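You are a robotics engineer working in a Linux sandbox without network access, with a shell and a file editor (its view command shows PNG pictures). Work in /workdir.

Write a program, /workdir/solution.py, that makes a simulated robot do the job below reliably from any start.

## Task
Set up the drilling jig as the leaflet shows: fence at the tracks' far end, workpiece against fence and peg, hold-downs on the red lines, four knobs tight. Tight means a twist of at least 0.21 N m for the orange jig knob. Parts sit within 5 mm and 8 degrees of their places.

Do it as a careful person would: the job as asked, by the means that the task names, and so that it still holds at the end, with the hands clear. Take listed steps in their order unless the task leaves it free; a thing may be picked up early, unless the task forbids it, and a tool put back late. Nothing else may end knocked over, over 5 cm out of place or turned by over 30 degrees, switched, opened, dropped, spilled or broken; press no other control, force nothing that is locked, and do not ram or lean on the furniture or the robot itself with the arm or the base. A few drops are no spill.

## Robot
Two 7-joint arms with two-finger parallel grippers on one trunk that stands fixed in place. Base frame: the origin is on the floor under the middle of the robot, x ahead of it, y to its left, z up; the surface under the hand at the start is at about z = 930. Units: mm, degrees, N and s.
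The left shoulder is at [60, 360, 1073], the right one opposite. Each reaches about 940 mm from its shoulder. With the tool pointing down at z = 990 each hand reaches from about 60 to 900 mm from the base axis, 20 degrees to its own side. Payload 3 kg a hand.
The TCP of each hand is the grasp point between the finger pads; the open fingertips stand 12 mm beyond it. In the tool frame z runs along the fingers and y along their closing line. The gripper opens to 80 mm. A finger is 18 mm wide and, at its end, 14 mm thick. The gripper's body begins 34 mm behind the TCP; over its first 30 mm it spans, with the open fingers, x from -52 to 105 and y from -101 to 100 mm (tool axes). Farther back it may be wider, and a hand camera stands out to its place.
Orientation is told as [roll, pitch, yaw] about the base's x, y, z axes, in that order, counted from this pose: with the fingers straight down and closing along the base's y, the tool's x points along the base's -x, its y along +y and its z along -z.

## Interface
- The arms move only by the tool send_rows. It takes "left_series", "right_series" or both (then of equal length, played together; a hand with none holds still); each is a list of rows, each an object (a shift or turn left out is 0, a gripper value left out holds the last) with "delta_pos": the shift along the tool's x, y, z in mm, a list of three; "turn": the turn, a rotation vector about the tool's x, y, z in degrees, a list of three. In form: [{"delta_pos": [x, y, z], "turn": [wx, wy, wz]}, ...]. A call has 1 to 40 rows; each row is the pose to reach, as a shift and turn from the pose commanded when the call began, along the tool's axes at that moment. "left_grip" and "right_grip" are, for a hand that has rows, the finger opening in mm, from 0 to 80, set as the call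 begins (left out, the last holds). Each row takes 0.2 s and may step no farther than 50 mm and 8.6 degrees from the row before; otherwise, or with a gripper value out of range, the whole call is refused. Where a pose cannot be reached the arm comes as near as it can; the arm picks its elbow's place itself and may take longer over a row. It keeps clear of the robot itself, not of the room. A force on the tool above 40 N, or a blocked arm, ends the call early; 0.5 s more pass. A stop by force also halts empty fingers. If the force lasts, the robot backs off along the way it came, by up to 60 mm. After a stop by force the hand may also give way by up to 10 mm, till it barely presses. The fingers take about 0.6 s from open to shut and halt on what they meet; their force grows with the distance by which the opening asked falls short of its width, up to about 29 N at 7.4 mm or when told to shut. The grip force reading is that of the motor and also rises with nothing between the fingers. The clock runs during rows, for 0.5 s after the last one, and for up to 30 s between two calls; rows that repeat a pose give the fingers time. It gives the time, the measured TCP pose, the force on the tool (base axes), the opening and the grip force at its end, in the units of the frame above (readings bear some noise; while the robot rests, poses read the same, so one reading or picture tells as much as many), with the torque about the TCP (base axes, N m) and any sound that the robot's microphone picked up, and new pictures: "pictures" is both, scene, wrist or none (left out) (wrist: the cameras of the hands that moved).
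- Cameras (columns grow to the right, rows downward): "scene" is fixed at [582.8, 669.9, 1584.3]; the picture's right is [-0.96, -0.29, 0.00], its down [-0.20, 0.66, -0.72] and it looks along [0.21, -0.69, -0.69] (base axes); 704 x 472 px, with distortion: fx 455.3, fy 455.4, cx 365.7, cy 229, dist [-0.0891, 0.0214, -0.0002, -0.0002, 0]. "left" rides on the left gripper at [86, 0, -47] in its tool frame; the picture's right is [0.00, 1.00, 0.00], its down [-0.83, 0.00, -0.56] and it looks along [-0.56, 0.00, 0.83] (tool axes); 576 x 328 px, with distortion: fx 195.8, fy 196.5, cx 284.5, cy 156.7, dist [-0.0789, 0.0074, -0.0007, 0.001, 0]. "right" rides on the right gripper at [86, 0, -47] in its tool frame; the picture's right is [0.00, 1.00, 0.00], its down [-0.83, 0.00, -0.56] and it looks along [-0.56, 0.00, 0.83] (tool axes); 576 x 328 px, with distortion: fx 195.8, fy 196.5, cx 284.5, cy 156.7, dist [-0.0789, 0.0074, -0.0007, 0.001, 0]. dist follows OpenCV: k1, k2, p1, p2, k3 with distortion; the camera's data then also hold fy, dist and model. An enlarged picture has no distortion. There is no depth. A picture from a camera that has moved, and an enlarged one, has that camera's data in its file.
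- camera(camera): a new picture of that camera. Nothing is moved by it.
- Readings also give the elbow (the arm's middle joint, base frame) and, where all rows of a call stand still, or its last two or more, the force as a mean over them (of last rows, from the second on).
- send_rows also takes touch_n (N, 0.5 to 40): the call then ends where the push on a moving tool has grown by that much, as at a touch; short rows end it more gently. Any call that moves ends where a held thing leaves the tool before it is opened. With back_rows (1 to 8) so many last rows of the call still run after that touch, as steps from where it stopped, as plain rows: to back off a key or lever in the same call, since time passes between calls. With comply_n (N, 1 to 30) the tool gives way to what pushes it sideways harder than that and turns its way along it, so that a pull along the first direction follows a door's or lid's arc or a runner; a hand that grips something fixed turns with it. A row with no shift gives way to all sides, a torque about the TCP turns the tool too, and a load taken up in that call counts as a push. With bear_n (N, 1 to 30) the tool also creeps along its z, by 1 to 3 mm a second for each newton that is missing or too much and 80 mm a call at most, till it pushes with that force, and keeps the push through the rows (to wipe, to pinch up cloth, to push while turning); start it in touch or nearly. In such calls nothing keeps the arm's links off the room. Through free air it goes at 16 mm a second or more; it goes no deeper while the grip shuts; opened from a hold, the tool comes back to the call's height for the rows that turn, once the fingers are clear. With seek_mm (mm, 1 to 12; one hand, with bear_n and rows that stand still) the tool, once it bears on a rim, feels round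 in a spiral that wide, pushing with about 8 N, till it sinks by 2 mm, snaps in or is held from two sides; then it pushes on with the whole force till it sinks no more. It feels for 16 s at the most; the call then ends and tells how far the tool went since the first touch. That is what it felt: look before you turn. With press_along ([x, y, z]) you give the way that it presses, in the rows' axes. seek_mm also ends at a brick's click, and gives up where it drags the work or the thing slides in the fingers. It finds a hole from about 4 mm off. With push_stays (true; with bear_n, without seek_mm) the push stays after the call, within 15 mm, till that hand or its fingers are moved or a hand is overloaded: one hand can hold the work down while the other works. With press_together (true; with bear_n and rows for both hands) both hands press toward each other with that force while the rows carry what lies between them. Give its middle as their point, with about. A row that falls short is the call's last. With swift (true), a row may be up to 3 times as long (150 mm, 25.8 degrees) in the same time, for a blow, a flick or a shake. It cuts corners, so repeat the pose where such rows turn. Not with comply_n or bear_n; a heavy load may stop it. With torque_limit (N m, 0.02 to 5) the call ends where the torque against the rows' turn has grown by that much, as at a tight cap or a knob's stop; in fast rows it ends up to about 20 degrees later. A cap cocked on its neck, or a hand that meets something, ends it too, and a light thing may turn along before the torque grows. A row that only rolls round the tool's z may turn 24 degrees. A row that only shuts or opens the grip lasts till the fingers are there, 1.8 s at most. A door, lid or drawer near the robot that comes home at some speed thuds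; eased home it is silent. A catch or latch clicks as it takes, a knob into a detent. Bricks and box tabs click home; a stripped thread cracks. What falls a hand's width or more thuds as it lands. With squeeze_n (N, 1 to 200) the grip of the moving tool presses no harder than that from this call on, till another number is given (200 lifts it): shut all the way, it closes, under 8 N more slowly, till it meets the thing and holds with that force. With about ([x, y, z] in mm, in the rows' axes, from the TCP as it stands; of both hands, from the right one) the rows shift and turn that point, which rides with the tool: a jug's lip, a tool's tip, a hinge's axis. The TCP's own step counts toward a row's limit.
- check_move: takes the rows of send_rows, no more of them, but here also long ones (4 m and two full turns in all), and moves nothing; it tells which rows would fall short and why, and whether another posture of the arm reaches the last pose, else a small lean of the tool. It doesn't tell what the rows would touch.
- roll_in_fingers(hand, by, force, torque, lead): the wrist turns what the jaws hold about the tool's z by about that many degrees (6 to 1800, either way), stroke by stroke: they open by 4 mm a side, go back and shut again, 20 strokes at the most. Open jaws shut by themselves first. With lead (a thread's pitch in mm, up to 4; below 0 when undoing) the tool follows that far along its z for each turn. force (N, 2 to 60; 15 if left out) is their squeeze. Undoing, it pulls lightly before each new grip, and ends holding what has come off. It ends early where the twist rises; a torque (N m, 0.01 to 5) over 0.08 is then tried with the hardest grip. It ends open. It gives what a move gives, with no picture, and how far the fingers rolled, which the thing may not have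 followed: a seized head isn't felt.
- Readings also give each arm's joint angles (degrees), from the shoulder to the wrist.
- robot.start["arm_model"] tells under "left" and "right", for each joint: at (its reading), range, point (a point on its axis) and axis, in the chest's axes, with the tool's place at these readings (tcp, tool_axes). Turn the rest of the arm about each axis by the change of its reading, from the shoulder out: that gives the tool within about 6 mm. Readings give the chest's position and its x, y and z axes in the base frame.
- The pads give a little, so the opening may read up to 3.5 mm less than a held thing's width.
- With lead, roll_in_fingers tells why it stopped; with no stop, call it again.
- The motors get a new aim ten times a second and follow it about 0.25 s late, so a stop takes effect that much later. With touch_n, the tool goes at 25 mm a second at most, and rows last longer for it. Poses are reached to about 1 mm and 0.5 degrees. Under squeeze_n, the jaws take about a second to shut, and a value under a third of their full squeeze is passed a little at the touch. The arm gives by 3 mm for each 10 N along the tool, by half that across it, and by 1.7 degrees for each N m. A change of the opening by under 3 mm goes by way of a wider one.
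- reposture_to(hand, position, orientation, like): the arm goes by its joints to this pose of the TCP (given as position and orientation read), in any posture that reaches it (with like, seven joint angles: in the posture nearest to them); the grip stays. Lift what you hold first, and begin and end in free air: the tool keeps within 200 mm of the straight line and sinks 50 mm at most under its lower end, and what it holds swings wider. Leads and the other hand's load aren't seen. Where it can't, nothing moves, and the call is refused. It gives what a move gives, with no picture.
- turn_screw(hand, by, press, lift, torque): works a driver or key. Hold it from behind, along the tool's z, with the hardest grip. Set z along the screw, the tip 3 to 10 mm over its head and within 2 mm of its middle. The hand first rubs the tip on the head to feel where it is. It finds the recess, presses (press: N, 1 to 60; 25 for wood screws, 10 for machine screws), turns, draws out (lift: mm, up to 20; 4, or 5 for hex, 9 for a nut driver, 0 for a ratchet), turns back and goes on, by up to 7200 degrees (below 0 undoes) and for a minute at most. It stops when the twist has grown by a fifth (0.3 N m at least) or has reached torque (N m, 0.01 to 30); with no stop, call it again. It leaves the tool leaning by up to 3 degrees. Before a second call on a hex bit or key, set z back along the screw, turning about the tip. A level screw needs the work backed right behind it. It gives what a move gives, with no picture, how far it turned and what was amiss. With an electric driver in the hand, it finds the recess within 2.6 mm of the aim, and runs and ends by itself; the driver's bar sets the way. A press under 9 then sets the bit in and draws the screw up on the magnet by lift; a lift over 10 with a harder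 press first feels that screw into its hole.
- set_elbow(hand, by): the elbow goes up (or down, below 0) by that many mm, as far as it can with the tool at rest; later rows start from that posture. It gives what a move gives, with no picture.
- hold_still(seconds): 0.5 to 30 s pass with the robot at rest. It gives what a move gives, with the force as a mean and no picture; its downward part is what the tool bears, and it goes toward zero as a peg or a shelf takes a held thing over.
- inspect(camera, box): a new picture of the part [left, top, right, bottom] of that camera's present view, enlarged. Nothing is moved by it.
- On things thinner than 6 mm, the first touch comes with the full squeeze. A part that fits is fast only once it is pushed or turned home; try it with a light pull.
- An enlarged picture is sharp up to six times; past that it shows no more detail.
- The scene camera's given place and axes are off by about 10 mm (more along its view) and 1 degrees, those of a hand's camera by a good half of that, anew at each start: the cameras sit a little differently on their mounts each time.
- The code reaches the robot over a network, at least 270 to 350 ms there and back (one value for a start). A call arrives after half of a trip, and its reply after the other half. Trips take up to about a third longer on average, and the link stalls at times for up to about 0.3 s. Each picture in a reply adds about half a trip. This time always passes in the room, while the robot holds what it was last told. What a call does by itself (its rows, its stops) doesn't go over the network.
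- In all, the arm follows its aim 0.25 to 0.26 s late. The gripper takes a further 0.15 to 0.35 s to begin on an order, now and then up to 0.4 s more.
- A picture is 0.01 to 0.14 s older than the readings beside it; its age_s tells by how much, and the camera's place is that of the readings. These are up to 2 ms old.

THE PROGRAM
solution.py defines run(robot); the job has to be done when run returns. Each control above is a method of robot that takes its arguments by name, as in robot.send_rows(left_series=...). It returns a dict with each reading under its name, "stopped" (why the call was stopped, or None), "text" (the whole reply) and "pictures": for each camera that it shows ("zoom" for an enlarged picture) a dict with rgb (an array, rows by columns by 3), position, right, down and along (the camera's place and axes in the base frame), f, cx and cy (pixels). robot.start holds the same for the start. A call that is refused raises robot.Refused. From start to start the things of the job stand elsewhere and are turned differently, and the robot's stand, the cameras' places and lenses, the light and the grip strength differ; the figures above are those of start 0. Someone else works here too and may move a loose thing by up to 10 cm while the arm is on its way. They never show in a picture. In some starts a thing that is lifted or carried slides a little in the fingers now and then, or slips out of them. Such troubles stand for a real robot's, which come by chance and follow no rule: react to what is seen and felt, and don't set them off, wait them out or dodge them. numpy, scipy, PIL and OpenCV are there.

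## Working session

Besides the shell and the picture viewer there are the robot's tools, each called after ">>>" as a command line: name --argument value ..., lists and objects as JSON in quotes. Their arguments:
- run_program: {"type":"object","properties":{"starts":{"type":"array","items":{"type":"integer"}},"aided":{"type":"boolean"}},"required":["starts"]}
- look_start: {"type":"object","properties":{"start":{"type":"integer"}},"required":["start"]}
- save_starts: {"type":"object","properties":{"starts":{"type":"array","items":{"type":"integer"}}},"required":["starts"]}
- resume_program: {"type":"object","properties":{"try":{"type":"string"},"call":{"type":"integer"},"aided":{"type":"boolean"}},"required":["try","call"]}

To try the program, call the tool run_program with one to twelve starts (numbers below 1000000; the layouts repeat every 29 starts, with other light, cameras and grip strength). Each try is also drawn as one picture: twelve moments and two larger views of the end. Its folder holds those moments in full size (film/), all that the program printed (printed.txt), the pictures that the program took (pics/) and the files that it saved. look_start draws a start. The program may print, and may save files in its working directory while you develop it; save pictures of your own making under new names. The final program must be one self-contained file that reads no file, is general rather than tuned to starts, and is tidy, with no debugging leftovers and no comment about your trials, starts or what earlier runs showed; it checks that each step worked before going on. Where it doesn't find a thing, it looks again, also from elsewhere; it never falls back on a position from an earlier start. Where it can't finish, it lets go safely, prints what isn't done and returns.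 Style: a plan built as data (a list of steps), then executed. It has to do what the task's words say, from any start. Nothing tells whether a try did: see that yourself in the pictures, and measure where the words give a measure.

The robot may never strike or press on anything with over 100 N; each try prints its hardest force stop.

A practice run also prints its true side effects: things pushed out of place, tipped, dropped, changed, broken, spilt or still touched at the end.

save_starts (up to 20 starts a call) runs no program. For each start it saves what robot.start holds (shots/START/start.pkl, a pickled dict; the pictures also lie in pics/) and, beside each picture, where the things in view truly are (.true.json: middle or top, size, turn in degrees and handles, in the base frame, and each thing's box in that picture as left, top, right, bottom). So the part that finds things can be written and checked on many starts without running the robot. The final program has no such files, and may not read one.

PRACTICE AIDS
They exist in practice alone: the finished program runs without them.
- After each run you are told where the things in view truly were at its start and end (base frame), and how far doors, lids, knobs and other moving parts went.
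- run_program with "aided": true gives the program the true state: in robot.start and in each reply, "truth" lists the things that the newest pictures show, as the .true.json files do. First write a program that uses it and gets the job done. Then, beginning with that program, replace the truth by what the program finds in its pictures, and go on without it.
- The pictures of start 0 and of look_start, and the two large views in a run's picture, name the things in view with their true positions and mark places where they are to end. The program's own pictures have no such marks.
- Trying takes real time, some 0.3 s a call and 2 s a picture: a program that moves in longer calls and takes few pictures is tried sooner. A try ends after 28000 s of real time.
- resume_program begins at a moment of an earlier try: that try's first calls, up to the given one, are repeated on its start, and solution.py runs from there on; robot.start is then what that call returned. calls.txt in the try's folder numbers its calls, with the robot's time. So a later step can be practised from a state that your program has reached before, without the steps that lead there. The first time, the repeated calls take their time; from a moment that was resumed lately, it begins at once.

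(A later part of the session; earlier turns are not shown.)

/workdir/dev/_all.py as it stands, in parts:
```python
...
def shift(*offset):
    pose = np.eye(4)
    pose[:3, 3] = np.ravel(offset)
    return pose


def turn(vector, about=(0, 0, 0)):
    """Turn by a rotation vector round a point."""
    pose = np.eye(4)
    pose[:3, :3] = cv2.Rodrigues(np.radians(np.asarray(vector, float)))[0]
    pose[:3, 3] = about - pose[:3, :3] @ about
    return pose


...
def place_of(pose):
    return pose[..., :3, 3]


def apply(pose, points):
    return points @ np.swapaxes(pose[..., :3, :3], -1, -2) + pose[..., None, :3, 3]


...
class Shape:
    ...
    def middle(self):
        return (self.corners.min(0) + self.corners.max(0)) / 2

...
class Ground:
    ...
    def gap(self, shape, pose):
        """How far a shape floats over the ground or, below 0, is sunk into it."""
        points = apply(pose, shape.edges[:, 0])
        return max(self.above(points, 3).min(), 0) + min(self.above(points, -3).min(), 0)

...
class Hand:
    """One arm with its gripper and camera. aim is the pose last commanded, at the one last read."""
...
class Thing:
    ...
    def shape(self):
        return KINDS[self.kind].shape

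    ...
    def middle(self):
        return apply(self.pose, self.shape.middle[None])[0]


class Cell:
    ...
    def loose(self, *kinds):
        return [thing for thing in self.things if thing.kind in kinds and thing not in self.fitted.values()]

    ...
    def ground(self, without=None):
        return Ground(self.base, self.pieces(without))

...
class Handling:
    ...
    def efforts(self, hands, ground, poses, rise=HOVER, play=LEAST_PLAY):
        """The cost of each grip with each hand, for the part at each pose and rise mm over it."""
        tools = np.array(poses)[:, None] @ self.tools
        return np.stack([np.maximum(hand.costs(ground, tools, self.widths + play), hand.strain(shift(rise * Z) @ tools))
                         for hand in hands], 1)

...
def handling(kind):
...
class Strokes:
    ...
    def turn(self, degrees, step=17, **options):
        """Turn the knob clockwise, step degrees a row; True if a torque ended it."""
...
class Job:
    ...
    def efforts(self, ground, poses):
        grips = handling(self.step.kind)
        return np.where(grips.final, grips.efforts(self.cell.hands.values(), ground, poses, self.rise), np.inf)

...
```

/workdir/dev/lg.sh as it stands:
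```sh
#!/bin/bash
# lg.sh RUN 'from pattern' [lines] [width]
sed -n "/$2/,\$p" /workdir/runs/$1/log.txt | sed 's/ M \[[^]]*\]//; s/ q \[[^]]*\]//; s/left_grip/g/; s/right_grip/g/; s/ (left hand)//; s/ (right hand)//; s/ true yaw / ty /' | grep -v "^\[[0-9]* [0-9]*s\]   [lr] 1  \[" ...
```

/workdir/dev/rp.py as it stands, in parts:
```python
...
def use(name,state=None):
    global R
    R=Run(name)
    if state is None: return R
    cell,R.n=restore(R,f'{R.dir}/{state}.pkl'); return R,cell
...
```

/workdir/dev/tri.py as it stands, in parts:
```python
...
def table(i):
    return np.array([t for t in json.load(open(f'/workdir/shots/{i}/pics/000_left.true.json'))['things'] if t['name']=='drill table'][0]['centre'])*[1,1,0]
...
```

View /workdir/pics/a.png

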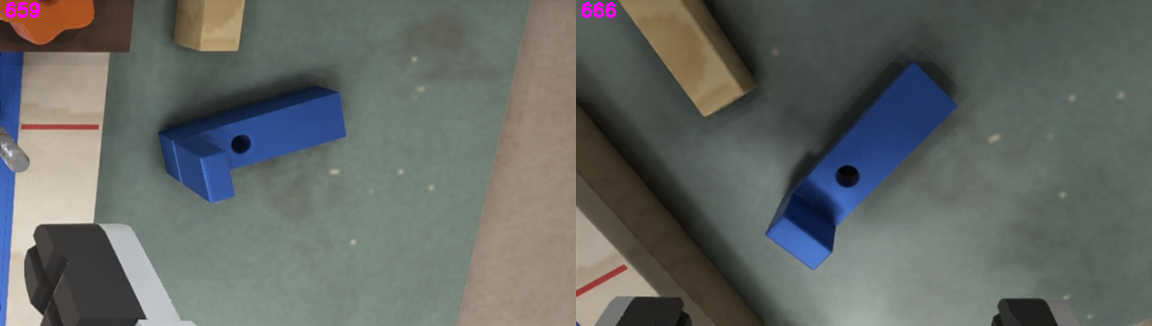

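```bash
cd /workdir/dev; cat hooks.py | head -150; cat t14.py
```

```text
# ---- DEV HOOKS
import pickle, time, traceback, copy, os
np.set_printoptions(precision=2, suppress=True, linewidth=200)
NM={'stop peg':'peg','walnut jig fence':'fence','cherry workpiece':'work','hold-down arm':'hold','track bolt':'bolt','orange jig knob':'knob','drill table':'table'}
LIMIT = 2400
class Rec:
    """Records the calls."""
    def __init__(s, robot, n=0):
        s.robot, s.start, s.Refused, s.n, s.clock, s.truth = robot, robot.start, robot.Refused, n, 0, []
        s.f = open('replies.pkl', 'wb'); pickle.dump(('start', {}, robot.start), s.f); s.log = open('log.txt', 'w'); s.t0=time.time()
    def say(s, *a):
        print(f'[{s.n} {s.clock:.0f}s]', *a, file=s.log, flush=True)
    def __getattr__(s, name):
        if name.startswith('__'): raise AttributeError(name)
        def call(**k):
            if s.clock > LIMIT: raise RuntimeError('dev time limit')
            try: r = getattr(s.robot, name)(**k)
            except s.Refused as e:
                s.say('REFUSED', name, e); pickle.dump((name, k, str(e)), s.f); s.n += 1; raise
            s.n += 1; s.clock = r.get('clock', s.clock); s.last = r
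            if 'truth' in r: s.truth = r['truth']['things'] if isinstance(r['truth'], dict) else r['truth']
            q = dict(r); q['pictures'] = {c: {**p, 'rgb': None} for c, p in r.get('pictures', {}).items()}
            pickle.dump((name, k, q), s.f); s.f.flush()
            if name == 'send_rows':
                h = 'left' if 'left_series' in k else 'right'
                o = {a: b for a, b in k.items() if 'series' not in a}
                s.say(' ', h[0], len(k[h + '_series']), o or '', r[h + '_position'], r[h + '_orientation'], 'F', r[h + '_force'], 'M', r[h + '_moment'], 'g', r[h + '_finger_gap'], 'q', [round(v) for v in r[h+'_joint angles']], (r['stopped'] or '').replace('the force on the tool changed by as much as was asked','TOUCH').split('; the commanded')[0][:170], r.get('sound', ''))
            elif name in ('set_elbow', 'reposture_to'): s.say('  ', name, k['hand'], r[k['hand']+'_position'], r[k['hand']+'_elbow'], [round(v) for v in r[k['hand']+'_joint angles']], r['stopped'])
            elif name == 'check_move' and 'fall short' in r['text']: s.say('  check', r['text'][:200])
            return r
        return call
R = None
def err(kind, pose):
    c = apply(pose, KINDS[kind].shape.middle[None])[0] if kind != 'table' else place_of(pose) - 18 * Z
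    t = [t for t in R.truth if NM.get(t['name']) == kind]
    out = f'{c.round(1)} yaw {heading(pose[:,0]):.1f} tilt {np.degrees(np.arccos(np.clip(pose[2,2],-1,1))):.1f}'
    if t:
        t = min(t, key=lambda t: np.linalg.norm(c - t['centre'])); out += f" ERR {(c - t['centre']).round(1)} true yaw {t['yaw']} tilt {t['tilt']}"
    return out
def hook(owner, name, after):
    f = getattr(owner, name) if owner else globals()[name]
    def g(*a, **k):
        r = f(*a, **k); after(r, *a, **k); return r
    if owner: setattr(owner, name, g)
    else: globals()[name] = g
_vi = View.__init__
def _view_init(s, picture, hand):
    _vi(s, picture, hand); s.n = R.n if R else 0
View.__init__ = _view_init
def _vstate(s):
    d = dict(s.__dict__); d['maps'] = {}; d['light'] = (s.light - 12).astype(np.uint8); d['colour'] = None; return d
def _vset(s, d):
    s.__dict__.update(d); s.light = s.light.astype(np.float32) + 12; s.colour = np.log(s.light) @ OPPONENTS
def dump(cell, name):
    def vw(v): return dict(_vstate(v), hand=v.hand.side, gripper=None, gap=0)
    hands = {k: {a: b for a, b in h.__dict__.items() if a not in ('robot', 'load')} for k, h in cell.hands.items()}
    things = [(t.kind, t.pose, [vw(v) for v in t.views], t.score) for t in cell.things]
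    fitted = {k: cell.things.index(t) for k, t in cell.fitted.items()}
    pickle.dump(dict(n=R.n, hands=hands, things=things, fitted=fitted, drawn=cell.table_drawn, table=cell.table, board=cell.board[1]), open(name, 'wb'))
def restore(robot, name):
    D = pickle.load(open(name, 'rb')); cell = Cell.__new__(Cell); cell.hands = {}
    for k, d in D['hands'].items():
        h = cell.hands[k] = Hand.__new__(Hand); h.__dict__.update(d); h.robot = robot; h.load = None
    def vw(d):
        v = View.__new__(View); _vset(v, d); v.hand = cell.hands[d['hand']]; v.gripper = gripper_shape(80); return v
    cell.things = [Thing(k, p, [vw(v) for v in vs], s) for k, p, vs, s in D['things']]
    cell.fitted = {k: cell.things[i] for k, i in D['fitted'].items()}
    cell.last_lost = cell.last_grip = None; cell.failed_grips = []; cell.refusal = robot.Refused; cell.calibrated = True; cell.table_drawn = D.get('drawn', False); cell.table = D['board']; cell.anchor_board(); cell.table = cell.sighted = D["table"]
    return cell, D['n']
hook(None, 'locate', lambda r, kind, views, *a: R and R.say('locate', kind, [v.n for v in views], f'{r[1]:.2f}', r[0] is not None and err(kind, r[0])))
hook(Cell, 'find_table', lambda r, c: R.say('table', err('table', c.table)))
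hook(Cell, 'feel_table', lambda r, c, h: R.say('felt', r))
hook(None, 'calibrate', lambda r, *a: R.say('calibrate', err('table', r[0]), np.array(r[1])))
hook(Cell, 'refit_table', lambda r, c, v: R.say('refit', v.n, err('table', c.table)))
hook(Cell, 'relocate', lambda r, c, t, *a, **k: R.say('relocate', r, t.kind, f'{t.score:.2f}', err(t.kind, t.pose)))
hook(Cell, 'measure', lambda r, c, t, *a: R.say('measure', r, t.kind, t.views and t.views[0].n, f'{t.score:.2f}', err(t.kind, t.pose), 'rel', place_of(inverse(c.table) @ t.pose)))
_cl = Cell.check_load
def _check_load(c, h):
    before = h.held; R.say('load before', h.load.kind, err(h.load.kind, h.at @ before)); r = _cl(c, h)
    R.say('load', h.load.kind, 'slid', difference(before, h.held), err(h.load.kind, h.at @ h.held)); return r
Cell.check_load = _check_load
hook(Cell, 'confirm', lambda r, c, t, h: R.say('confirm', t.kind, err(t.kind, t.pose)))
_pick = pick
def pick(cell, thing, m):
    R.say('PICK', thing.kind, m.hand.name, f'cost {m.cost:.1f} lean {lean_of(m.start@m.grip):.0f}>{lean_of(m.goal@m.grip):.0f} final {m.final} tcp', place_of(m.grip)); _pick(cell, thing, m)
hook(None, 'lower', lambda r, *a: R.say('lower left', round(r, 2)))
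hook(None, 'release', lambda r, *a: R.say('released'))
_push = push
def push(cell, thing, point, way, travel, *a):
    R.say('PUSH', thing.kind, way, round(travel, 1)); return _push(cell, thing, point, way, travel, *a)
hook(None, 'set_aside', lambda r, c, t: R.say('ASIDE', r, t.kind, t.middle))
hook(KnobJob, 'best_stroke', lambda r, j: R.say('STROKE', r[0].name, r[2:], 'lean', round(lean_of(r[1]))))
_ti = Trouble.__init__
def _tinit(s, *a):
    _ti(s, *a); R and R.say('TROUBLE', *a)
Trouble.__init__ = _tinit
"""plan offline: all steps with ideal placement"""
import rp,sys,time
from rp import *
Hand.can_follow=lambda *a:True
def desc(m,cell):
    return f"{m.hand.name[0]}{m.cost:.0f} L{lean_of(m.start@m.grip):.0f}>{lean_of(m.goal@m.grip):.0f}"+('' if m.final else f" stage(T{np.degrees(np.arccos(np.clip(m.goal[2,2],-1,1))):.0f})")
def fake_push(cell, thing, point, way, travel, to_stop=False, twists=(0,90,180,270)):
    r=pusher(cell,thing,point,way,travel,twists)
    o.append(f'push({travel:.0f} h{heading(way):.0f} '+(f'{r[0].name[0]} L{lean_of(r[1]):.0f})' if r else 'NOROOM)'))
    if r: thing.pose=shift(travel*way)@thing.pose
    else: raise Trouble('no room')
    return True
rp.push=fake_push
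def fake_take(cell,thing,seats,regrips,guess):
    o.append(f'ASIDE {thing.kind} '+desc(guess,cell)); guess.hand.load=thing; return guess
rp.take=fake_take; rp.comes_up=lambda *a:True
def fake_down(cell,hand,goal): hand.load.pose=goal; hand.load=None
rp.set_down=fake_down
Cell.relocate=lambda *a,**k:True; Cell.measure=lambda *a,**k:True
for n in sys.argv[1:]:
    r,cell=use(n,'state0'); r.quiet=True; out=[]; t0=time.time()
    for step in PLAN:
        job=step.job(cell,step); o=[]
        if step.job is ClearJob:
            job.do(); o and out.append('clear: '+', '.join(o)); continue
        if step.kind=='table':
            if job.is_needed():
                peg=cell.fitted['stop peg']; off=(apply(cell.board[1], np.array([(*PEG_HOLE, 0)]) + step.place)[0]-place_of(peg.pose))*(1,1,0); goal=shift(off)@peg.pose
                strains = np.array([[hand.strain(goal @ handling('peg').tools) for hand in cell.hands.values()]])
                m=moves(cell,peg,lambda g:([goal],strains),0); out.append('table: '+(desc(m[0],cell) if m else 'FAIL'))
                cell.move_table(shift(off)@turn(7*Z*-np.sign(off[0]),place_of(peg.pose))@cell.table)
            continue
        try:
            thing,m=job.choose()
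            for k in range(6):
                o.append(desc(m,cell)); thing.pose=m.goal
                if m.final: break
                m=moves(cell,thing,job.seats,3)[0]
            job.adopt(thing)
            if step.kind=='bolt': thing.pose=cell.table@shift(-90,*step.place[1:])
            if step.kind=='knob': thing.pose=shift(6.3*Z)@thing.pose; h,t,s,_=job.best_stroke(); o.append(f'turn {h.name[0]}{s} L{lean_of(t):.0f}')
            else: job.finish()
        except (Trouble,IndexError) as e:
            o.append('FAIL '+str(e)); thing=cell.fitted.get(step.name) or (cell.loose(step.kind) or [Thing(step.kind,None,[],1)])[0]
        thing.pose=job.target; cell.fitted[step.name]=thing
        out.append(step.kind[:2]+':'+','.join(o))
    print(n,round(time.time()-t0),'|'.join(out).replace(' L0>0','').replace(' L0',''),flush=True)
```

```bash
cd /workdir/dev; cat > t30.py <<'E'
import rp,sys,time
from rp import *
Hand.can_follow=lambda *a:True
r,cell=use('025_start117','state14'); r.quiet=True
th=cell.loose('hold')[0]
p=turn(-72.4*Z)@turn(180*X); p=shift(np.array([714.4,-300.4,957.9])-apply(p,th.shape.middle[None])[0])@p
th.pose=p
g=cell.ground(th); print('gap',g.gap(th.shape,p), apply(p,th.shape.corners)[:,2].min(), cell.table[2,3]-36)
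H=handling('hold'); print(len(H.tools))
e=H.efforts(cell.hands.values(),g,[p])[0]
print(np.isfinite(e).sum(1))
for h,k in zip(*np.nonzero(np.isfinite(e))):
    t=H.tools[k]; print(h,place_of(t).round(1),t[:3,2].round(2),t[:3,1].round(2),H.final[k],e[h,k].round(1))
stages,extra=H.stages(cell.table,g); print(len(stages))
rs=H.efforts(cell.hands.values(),g,stages)
for s,x in zip(stages,rs):
    both=np.isfinite(x)&np.isfinite(e)
    if both.any(): print(place_of(s).round(),s[2,:3].round(2),both.sum())
E
python3 t30.py
```

```text
gap 0.5035156249999773 942.15 941.9002057509051
1105
[0 0]
134
```

```bash
cd /workdir; dev/lg.sh 025_start124 'STEP 11 ' 400 170 | grep -av "^\[[0-9]* [0-9]*s\]   [lr] [0-9]" | grep -av "refit\|set_elbow\|reposture" | head -40
```

```text
[527 1034s] === STEP 11 right clamp bolt
[535 1053s] locate bolt [535] 0.32 [ 734.8 -170.5  970.5] yaw 108.4 tilt 101.0 ERR [ -61.2 -110.5  -22.5] ty 87.0 tilt 0
[536 1053s] relocate False bolt 0.44 [ 727.2 -164.6  970.5] yaw 85.5 tilt 101.0 ERR [ -68.8 -104.6  -22.5] ty 87.0 tilt 0
[536 1053s] TROUBLE there is no bolt that can be taken
[541 1066s] locate bolt [541] 0.46 [ 727.1 -164.5  970.5] yaw 85.3 tilt 101.0 ERR [ -68.9 -104.5  -22.5] ty 87.0 tilt 0
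[542 1066s] locate bolt [542] 0.44 [ 726.6 -176.2  969.3] yaw -3.3 tilt 98.0 ERR [ -69.4 -116.2  -23.7] ty 87.0 tilt 0
[543 1066s] locate bolt [543] 0.29 [ 798.1 -187.5  970.1] yaw 98.7 tilt 98.0 ERR [   2.1 -127.5  -22.9] ty 87.0 tilt 0
[549 1089s] locate bolt [549] 0.33 [ 724.7 -161.7  969.3] yaw -2.2 tilt 98.0 ERR [ -71.3 -101.7  -23.7] ty 87.0 tilt 0
[551 1089s] locate bolt [551] 0.35 [ 724.7 -161.8  969.3] yaw -2.4 tilt 98.0 ERR [ -71.3 -101.8  -23.7] ty 87.0 tilt 0
[551 1089s] relocate False bolt 0.46 [ 727.1 -164.5  970.5] yaw 85.3 tilt 101.0 ERR [ -68.9 -104.5  -22.5] ty 87.0 tilt 0
[551 1089s] TROUBLE there is no bolt that can be taken
[563 1118s] table [710.7  39.9 960. ] yaw -0.0 tilt 0.0 ERR [-0.3 -0.1  0. ] ty -90.0 tilt 0
[569 1133s] locate bolt [569] 0.32 [ 718.6 -201.6  969.3] yaw -88.4 tilt 98.0 ERR [ -77.4 -141.6  -23.7] ty 87.0 tilt 0
[570 1133s] locate bolt [570] 0.44 [ 727.1 -166.9  970.5] yaw 85.2 tilt 101.0 ERR [ -68.9 -106.9  -22.5] ty 87.0 tilt 0
[571 1133s] locate bolt [571] 0.16 [ 786.7 -183.2  949.2] yaw 94.8 tilt 98.0 ERR [  -9.3 -123.2  -43.8] ty 87.0 tilt 0
[577 1155s] locate bolt [577] 0.07 [ 718.1 -168.9  949.2] yaw -26.6 tilt 98.0 ERR [ -77.9 -108.9  -43.8] ty 87.0 tilt 0
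[578 1155s] relocate False bolt 0.44 [ 727.1 -166.9  970.5] yaw 85.2 tilt 101.0 ERR [ -68.9 -106.9  -22.5] ty 87.0 tilt 0
[578 1155s] TROUBLE there is no bolt that can be taken
[582 1159s] locate bolt [582] 0.42 [ 726.1 -173.6  950.4] yaw 80.8 tilt 101.0 ERR [ -69.9 -113.6  -42.6] ty 87.0 tilt 0
[583 1159s] locate bolt [583] 0.46 [ 727.3 -164.4  970.5] yaw 85.4 tilt 101.0 ERR [ -68.7 -104.4  -22.5] ty 87.0 tilt 0
[589 1179s] locate bolt [589] 0.29 [ 725.  -161.3  969.3] yaw 0.0 tilt 98.0 ERR [ -71.  -101.3  -23.7] ty 87.0 tilt 0
[591 1179s] locate bolt [591] 0.18 [ 724.6 -162.8  969.3] yaw -10.7 tilt 98.0 ERR [ -71.4 -102.8  -23.7] ty 87.0 tilt 0
[591 1179s] relocate False bolt 0.46 [ 727.3 -164.4  970.5] yaw 85.4 tilt 101.0 ERR [ -68.7 -104.4  -22.5] ty 87.0 tilt 0
[591 1179s] TROUBLE there is no bolt that can be taken
[602 1204s] table [710.5  40.1 960. ] yaw -0.1 tilt 0.0 ERR [-0.5  0.1  0. ] ty -90.0 tilt 0
[608 1220s] locate bolt [608] 0.21 [ 728.9 -147.3  985.2] yaw -95.1 tilt 98.0 ERR [-67.1 -87.3  -7.8] ty 87.0 tilt 0
[609 1220s] locate bolt [609] 0.37 [ 718.4 -202.   969.3] yaw -90.4 tilt 98.0 ERR [ -77.6 -142.   -23.7] ty 87.0 tilt 0
[610 1220s] locate bolt [610] 0.24 [ 804.5 -183.   949.1] yaw 91.1 tilt 98.0 ERR [   8.5 -123.   -43.9] ty 87.0 tilt 0
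[622 1252s] locate bolt [622] 0.28 [312.   28.7 938.4] yaw -78.8 tilt 101.0 ERR [-417.  -111.3  -53.6] ty 90.0 tilt 0
[623 1252s] locate bolt [623] 0.32 [ 603.9   -2.1 1002. ] yaw 89.6 tilt 0.0 ERR [-125.1 -142.1   10. ] ty 90.0 tilt 0
[624 1252s] locate bolt [624] 0.37 [ 728.9 -163.3  950.4] yaw 92.0 tilt 101.0 ERR [ -67.1 -103.3  -42.6] ty 87.0 tilt 0
[628 1264s] locate bolt [628] 0.15 [557.7 418.5 938.4] yaw -177.3 tilt 101.0 ERR [-114.3  -14.5  -16.6] ty 22.0 tilt 0
[629 1264s] locate bolt [629] 0.12 [650.6 443.6 938.4] yaw 157.8 tilt 101.0 ERR [-21.4  10.6 -16.6] ty 22.0 tilt 0
[633 1270s] locate bolt [633] 0.20 [348.2 437.3 937.2] yaw -13.8 tilt 98.0 ERR [-323.8    4.3  -17.8] ty 22.0 tilt 0
[634 1270s] locate bolt [634] 0.69 [672.6 433.2 954. ] yaw 114.8 tilt 0.0 ERR [ 0.6  0.2 -1. ] ty 22.0 tilt 0
[640 1288s] locate bolt [640] 0.64 [672.3 433.2 954. ] yaw 116.7 tilt 0.0 ERR [ 0.3  0.2 -1. ] ty 22.0 tilt 0
[640 1288s] locate bolt [640, 634] 0.65 [672.5 433.1 954. ] yaw 113.1 tilt 0.0 ERR [ 0.5  0.1 -1. ] ty 22.0 tilt 0
[640 1288s] relocate True bolt 0.64 [672.5 433.1 954. ] yaw 113.1 tilt 0.0 ERR [ 0.5  0.1 -1. ] ty 22.0 tilt 0
[641 1288s] PICK bolt left cost 0.3 lean 0>0 final True tcp [ 0.  0. 39.]
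[644 1294s] confirm bolt [672.4 433.1 954. ] yaw 113.2 tilt 0.0 ERR [ 0.4  0.1 -1. ] ty 22.0 tilt 0
```

```bash
cd /workdir; dev/lg.sh 025_start129 'STEP 6 ' 330 170 | grep -av "^\[[0-9]* [0-9]*s\]   [lr] [0-9]" | grep -av "refit\|set_elbow\|reposture\|measure\|locate fence \[[0-9]*, \|load\|confirm" | head -70
```

```text
[229 419s] === STEP 6 fence
[243 445s] locate fence [243] 0.66 [748.5 229.2 957.9] yaw 90.8 tilt 0.0 ERR [-8.5 -0.8 -0.1] ty 1.0 tilt 0
[245 445s] relocate True fence 0.66 [758.  229.3 957.9] yaw 90.8 tilt 0.0 ERR [ 1.  -0.7 -0.1] ty 1.0 tilt 0
[245 445s] PUSH fence [1.   0.01 0.  ] 30.0
[255 465s] locate fence [255] 0.70 [750.4 230.  957.9] yaw 90.6 tilt 0.0 ERR [-9.6 -0.  -0.1] ty 1.0 tilt 0
[257 465s] relocate True fence 0.70 [760.1 230.1 957.9] yaw 90.6 tilt 0.0 ERR [ 0.1  0.1 -0.1] ty 1.0 tilt 0
[257 465s] PUSH fence [1.   0.01 0.  ] 30.0
[266 483s] locate fence [266] 0.66 [754.4 229.4 957.9] yaw 90.6 tilt 0.0 ERR [-17.6  -0.6  -0.1] ty 1.0 tilt 0
[268 483s] relocate True fence 0.66 [772.1 229.6 957.9] yaw 90.6 tilt 0.0 ERR [ 0.1 -0.4 -0.1] ty 1.0 tilt 0
[268 483s] PUSH fence [1.   0.01 0.  ] 30.0
[277 501s] locate fence [277] 0.83 [784.3 230.  957.9] yaw 90.5 tilt 0.0 ERR [-0.7  0.  -0.1] ty 0.0 tilt 0
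[279 501s] relocate True fence 0.83 [784.1 229.9 957.9] yaw 90.5 tilt 0.0 ERR [-0.9 -0.1 -0.1] ty 0.0 tilt 0
[279 501s] TROUBLE there is no fence that can be taken
[290 521s] locate fence [290] 0.64 [784.8 229.7 957.9] yaw 90.5 tilt 0.0 ERR [-0.2 -0.3 -0.1] ty 0.0 tilt 0
[292 521s] relocate True fence 0.64 [784.3 229.9 957.9] yaw 90.5 tilt 0.0 ERR [-0.7 -0.1 -0.1] ty 0.0 tilt 0
[295 529s] locate bolt [295] 0.75 [873.9 299.6 965.9] yaw 23.8 tilt 0.0 ERR [-0.1 -0.4 -1.1] ty -66.0 tilt 0
[295 529s] locate bolt [295, 95] 0.72 [873.9 299.5 965.9] yaw 24.1 tilt 0.0 ERR [-0.1 -0.5 -1.1] ty -66.0 tilt 0
[295 529s] relocate True bolt 0.75 [873.9 299.5 965.9] yaw 24.1 tilt 0.0 ERR [-0.1 -0.5 -1.1] ty -66.0 tilt 0
[296 529s] PICK bolt left cost 1.7 lean 10>10 final True tcp [-0.45  0.26 38.95]
[311 558s] lower left 0.3
[312 560s] released
[312 560s] ASIDE True bolt [724.9  354.81 966.09]
[316 565s] locate fence [316] 0.63 [785.2 229.9 957.9] yaw 90.4 tilt 0.0 ERR [ 0.2 -0.1 -0.1] ty 0.0 tilt 0
[318 565s] relocate True fence 0.63 [784.9 229.9 957.9] yaw 90.3 tilt 0.0 ERR [-0.1 -0.1 -0.1] ty 0.0 tilt 0
[321 574s] locate bolt [321] 0.69 [723.7 355.3 965.8] yaw 120.7 tilt 0.0 ERR [-0.3  0.3 -1.2] ty -150.0 tilt 0
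[321 574s] relocate True bolt 0.69 [723.7 355.3 965.8] yaw 120.7 tilt 0.0 ERR [-0.3  0.3 -1.2] ty -150.0 tilt 0
[322 574s] PICK bolt left cost 0.3 lean 0>0 final True tcp [ 0. -0. 39.]
[331 590s] lower left 0.0
[332 591s] released
[332 591s] ASIDE True bolt [724.01 354.98 965.82]
[336 597s] locate fence [336] 0.62 [785.6 229.7 957.9] yaw 90.3 tilt 0.0 ERR [ 0.6 -0.3 -0.1] ty 0.0 tilt 0
[338 597s] relocate True fence 0.62 [785.3 229.6 957.9] yaw 90.3 tilt 0.0 ERR [ 0.3 -0.4 -0.1] ty 0.0 tilt 0
[341 606s] locate fence [341] 0.83 [784.1 229.9 957.9] yaw 90.6 tilt 0.0 ERR [-0.9 -0.1 -0.1] ty 0.0 tilt 0
[343 606s] relocate True fence 0.83 [784.5 229.9 957.9] yaw 90.6 tilt 0.0 ERR [-0.5 -0.1 -0.1] ty 0.0 tilt 0
[343 606s] TROUBLE no hand gets at it
[354 626s] table [710.   39.5 960. ] yaw -0.0 tilt 0.0 ERR [ 0.  -0.5 -0. ] ty -90.0 tilt 0
[365 643s] locate fence [365] 0.54 [775.2 230.  957.9] yaw 90.4 tilt 0.0 ERR [-9.8 -0.  -0.1] ty 0.0 tilt 0
[367 643s] relocate True fence 0.54 [784.4 230.2 957.9] yaw 90.4 tilt 0.0 ERR [-0.6  0.2 -0.1] ty 0.0 tilt 0
[370 657s] locate bolt [370] 0.70 [724.3 354.7 965.8] yaw 122.0 tilt 0.0 ERR [ 0.3 -0.3 -1.2] ty -149.0 tilt 0
[370 657s] relocate True bolt 0.70 [724.3 354.7 965.8] yaw 122.0 tilt 0.0 ERR [ 0.3 -0.3 -1.2] ty -149.0 tilt 0
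[371 657s] PICK bolt left cost 3.3 lean 0>0 final True tcp [ 0. -0. 39.]
[382 675s] lower left -1.0
[383 676s] released
[383 676s] ASIDE True bolt [723.78 355.13 965.37]
[387 682s] locate fence [387] 0.47 [770.4 229.5 957.9] yaw 90.4 tilt 0.0 ERR [-14.6  -0.5  -0.1] ty 0.0 tilt 0
[389 682s] relocate True fence 0.47 [784.5 229.5 957.9] yaw 90.4 tilt 0.0 ERR [-0.5 -0.5 -0.1] ty 0.0 tilt 0
[392 695s] locate bolt [392] 0.69 [723.3 355.4 965.8] yaw 122.1 tilt 0.0 ERR [ 0.3  0.4 -1.2] ty -149.0 tilt 0
[392 695s] relocate True bolt 0.69 [723.3 355.4 965.8] yaw 122.1 tilt 0.0 ERR [ 0.3  0.4 -1.2] ty -149.0 tilt 0
[393 695s] PICK bolt left cost 3.3 lean 0>0 final True tcp [ 0. -0. 39.]
[407 716s] lower left -0.3
[408 717s] released
[408 717s] ASIDE True bolt [723.52 324.94 965.67]
[412 723s] locate fence [412] 0.47 [771.4 229.3 957.9] yaw 90.4 tilt 0.0 ERR [-13.6  -0.7  -0.1] ty 0.0 tilt 0
[414 723s] relocate True fence 0.47 [784.5 229.4 957.9] yaw 90.4 tilt 0.0 ERR [-0.5 -0.6 -0.1] ty 0.0 tilt 0
[417 738s] locate bolt [417] 0.70 [723.8 325.1 965.9] yaw 122.4 tilt 0.0 ERR [ 0.8  0.1 -1.1] ty -148.0 tilt 0
[417 738s] relocate True bolt 0.70 [723.8 325.1 965.9] yaw 122.4 tilt 0.0 ERR [ 0.8  0.1 -1.1] ty -148.0 tilt 0
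[418 738s] PICK bolt left cost 3.3 lean 0>0 final True tcp [ 0. -0. 39.]
[427 754s] lower left -0.1
[428 756s] released
[428 756s] ASIDE True bolt [724.37 324.66 965.96]
[432 761s] locate fence [432] 0.47 [769.7 229.6 957.9] yaw 90.4 tilt 0.0 ERR [-15.3  -0.4  -0.1] ty 0.0 tilt 0
[434 761s] relocate True fence 0.47 [784.9 229.7 957.9] yaw 90.3 tilt 0.0 ERR [-0.1 -0.3 -0.1] ty 0.0 tilt 0
[437 774s] locate bolt [437] 0.68 [724.3 324.3 965.9] yaw 120.4 tilt 0.0 ERR [ 0.3 -0.7 -1.1] ty -149.0 tilt 0
[437 774s] relocate True bolt 0.68 [724.3 324.3 965.9] yaw 120.4 tilt 0.0 ERR [ 0.3 -0.7 -1.1] ty -149.0 tilt 0
[438 774s] PICK bolt left cost 3.3 lean 0>0 final True tcp [ 0. -0. 39.]
[451 793s] lower left -0.1
[452 794s] released
[452 794s] ASIDE True bolt [723.89 325.16 966.29]
[452 794s] TROUBLE there is no fence that can be taken
[464 812s] locate fence [464] 0.53 [775.7 229.9 957.9] yaw 90.5 tilt 0.0 ERR [-9.3 -0.1 -0.1] ty 0.0 tilt 0
```

```bash
cd /workdir; dev/lg.sh 025_start129 'STEP 6 ' 52 170 | grep -av "refit\|set_elbow\|reposture\|measure\|locate" | tail -32; dev/lg.sh 025_start129 '^\[452 ' 330 170 | grep -av "^\[[0-9]* [0-9]*s\]   [lr] [0-9]" | grep -a "PICK\|PUSH\|ASIDE\|TROUBLE\|STEP" | head -30; cd dev; python3 rp.py 025_start124 2 541 583
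```

```text
[229 419s] === STEP 6 fence
[231 425s]   r 9 {'g': 80.0} [752.5, 141.1, 1057.9] [-0.3, 30.1, -179.8] F [0.3, -0.1, 0.4] g 79.7  
[235 429s]   r 9 {'g': 80.0} [767.1, -56.7, 1066.7] [-0.1, 15.2, -179.9] F [-0.4, 0.2, 0.2] g 79.7  
[239 438s]   r 28  [399.6, -420.5, 1117.7] [0.0, 0.0, 0.0] F [0.7, -0.7, 0.3] g 79.7  
[242 445s]   l 15 {'g': 80.0} [768.2, 237.4, 1052.9] [0.1, 14.8, 29.6] F [-0.3, 0.3, 0.5] g 80.1  
[245 445s] PUSH fence [1.   0.01 0.  ] 30.0
[247 454s]   l 11 {'g': 0.0} [601.9, 228.1, 970.7] [0.1, 0.2, 0.7] F [0.5, 0.0, 0.6] g 0.3  
[248 456s]   l 5 {'touch_n': 4} [601.7, 228.2, 958.5] [0.1, 0.2, 0.7] F [-0.5, -0.4, -0.4] g 0.3  
[249 457s]   l 2  [599.7, 227.5, 957.3] [0.1, 0.2, 0.7] F [0.0, 0.1, 0.3] g 0.3  
[250 458s]   l 9 {'touch_n': 8} [608.4, 227.4, 956.4] [0.1, 0.1, 0.7] F [0.1, 0.0, -0.4] g 0.3 stopped in row 4: TOUCH 
[251 460s]   l 2  [604.7, 227.3, 960.1] [0.1, 0.1, 0.7] F [1.1, 0.3, -0.4] g 0.3  
[253 462s]   l 3  [604.0, 227.1, 1002.6] [0.1, 0.0, 0.7] F [0.7, -0.3, -0.2] g 0.3  
[254 465s]   l 8 {'g': 80.0} [765.9, 237.4, 1052.3] [-0.2, 14.9, 30.7] F [0.4, -1.1, -0.4] g 80.0  
[257 465s] PUSH fence [1.   0.01 0.  ] 30.0
[259 473s]   l 11 {'g': 0.0} [600.4, 229.0, 969.5] [0.1, -0.1, 0.6] F [0.4, -0.7, -0.3] g 0.1  
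[260 475s]   l 5 {'touch_n': 4} [600.9, 228.3, 957.1] [0.1, -0.1, 0.6] F [0.6, 0.1, -0.3] g 0.1  
[261 477s]   l 9 {'touch_n': 8} [618.8, 228.5, 957.2] [0.1, -0.1, 0.6] F [0.7, -1.6, 1.1] g 0.1 stopped in row 6: TOUCH 
[262 478s]   l 2  [614.9, 228.4, 961.5] [0.1, -0.1, 0.6] F [0.0, 0.2, -0.3] g 0.1  
[264 481s]   l 3  [614.6, 228.7, 1002.2] [0.1, -0.1, 0.6] F [-0.4, -0.7, 0.2] g 0.1  
[265 483s]   l 7 {'g': 80.0} [755.0, 233.2, 1050.4] [0.1, -0.1, 0.6] F [0.0, -0.3, 0.1] g 79.4  
[268 483s] PUSH fence [1.   0.01 0.  ] 30.0
[270 490s]   l 10 {'g': 0.0} [613.8, 228.3, 968.2] [-0.2, -0.2, 0.5] F [0.7, 0.2, 0.8] g 0.0  
[271 492s]   l 5 {'touch_n': 4} [613.9, 228.3, 956.6] [-0.2, -0.2, 0.5] F [0.0, 0.0, 0.0] g 0.0  
[272 494s]   l 9 {'touch_n': 8} [631.5, 228.6, 957.0] [-0.2, -0.3, 0.5] F [-0.2, 0.9, 0.1] g 0.0 stopped in row 6: TOUCH 
[273 495s]   l 2  [627.3, 228.6, 960.9] [-0.2, -0.3, 0.5] F [0.6, -0.7, 0.1] g 0.0  
[275 499s]   l 3  [627.6, 228.1, 1001.4] [-0.2, -0.2, 0.5] F [-0.2, 0.0, -0.1] g 0.0  
[276 501s]   l 7 {'g': 80.0} [767.0, 232.8, 1048.7] [-0.1, 0.3, 0.5] F [-0.2, 0.1, -0.3] g 79.7  
[279 501s] TROUBLE there is no fence that can be taken
[281 509s]   l 20 {'g': 80.0} [787.2, 120.5, 1065.2] [-0.4, 15.1, -119.5] F [0.7, -0.2, 0.4] g 79.7  
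[285 515s]   l 16 {'g': 80.0} [776.9, -52.3, 1065.1] [0.1, 14.5, 150.9] F [0.0, -0.3, -0.3] g 79.7  
[289 521s]   l 12 {'g': 80.0} [774.0, 227.7, 1050.8] [0.0, 14.7, -179.3] F [0.4, -0.4, 0.7] g 79.7  
[452 794s] ASIDE True bolt [723.89 325.16 966.29]
[452 794s] TROUBLE there is no fence that can be taken
[470 829s] PICK bolt left cost 7.2 lean 0>0 final True tcp [-0.  0. 39.]
[485 856s] ASIDE True bolt [724.1  324.58 965.76]
[495 878s] PICK bolt left cost 7.1 lean 0>0 final True tcp [-0. -0. 39.]
[507 903s] ASIDE True bolt [724.31 324.87 965.85]
[517 924s] PICK bolt left cost 7.1 lean 0>0 final True tcp [-0.  0. 39.]
[529 947s] ASIDE True bolt [723.9  324.8  965.95]
[539 967s] PICK bolt left cost 7.2 lean 0>0 final True tcp [-0.  0. 39.]
[551 990s] ASIDE True bolt [724.   325.25 965.84]
[551 990s] TROUBLE there is no fence that can be taken
[576 1024s] PICK fence left cost 36.8 lean 10>10 final False tcp [  0.   -59.48  24.95]
[599 1061s] PICK fence left cost 13.4 lean 10>10 final True tcp [ 0.   30.52 24.95]
[619 1097s] === STEP 7 right fence knob
[629 1119s] PICK knob right cost 1.7 lean 10>10 final True tcp [-0.   -0.52 18.45]
[706 1290s] === STEP 8 left fence knob
[719 1320s] PICK knob right cost 12.6 lean 0>0 final False tcp [-0.  -0.  18.5]
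[740 1364s] PICK knob left cost 0.3 lean 0>0 final True tcp [ 0.   0.  18.5]
[805 1503s] === STEP 9 table back in its place
[805 1503s] === STEP 10 left clamp bolt
[813 1514s] PICK bolt left cost 0.3 lean 0>0 final True tcp [-0.  0. 39.]
```

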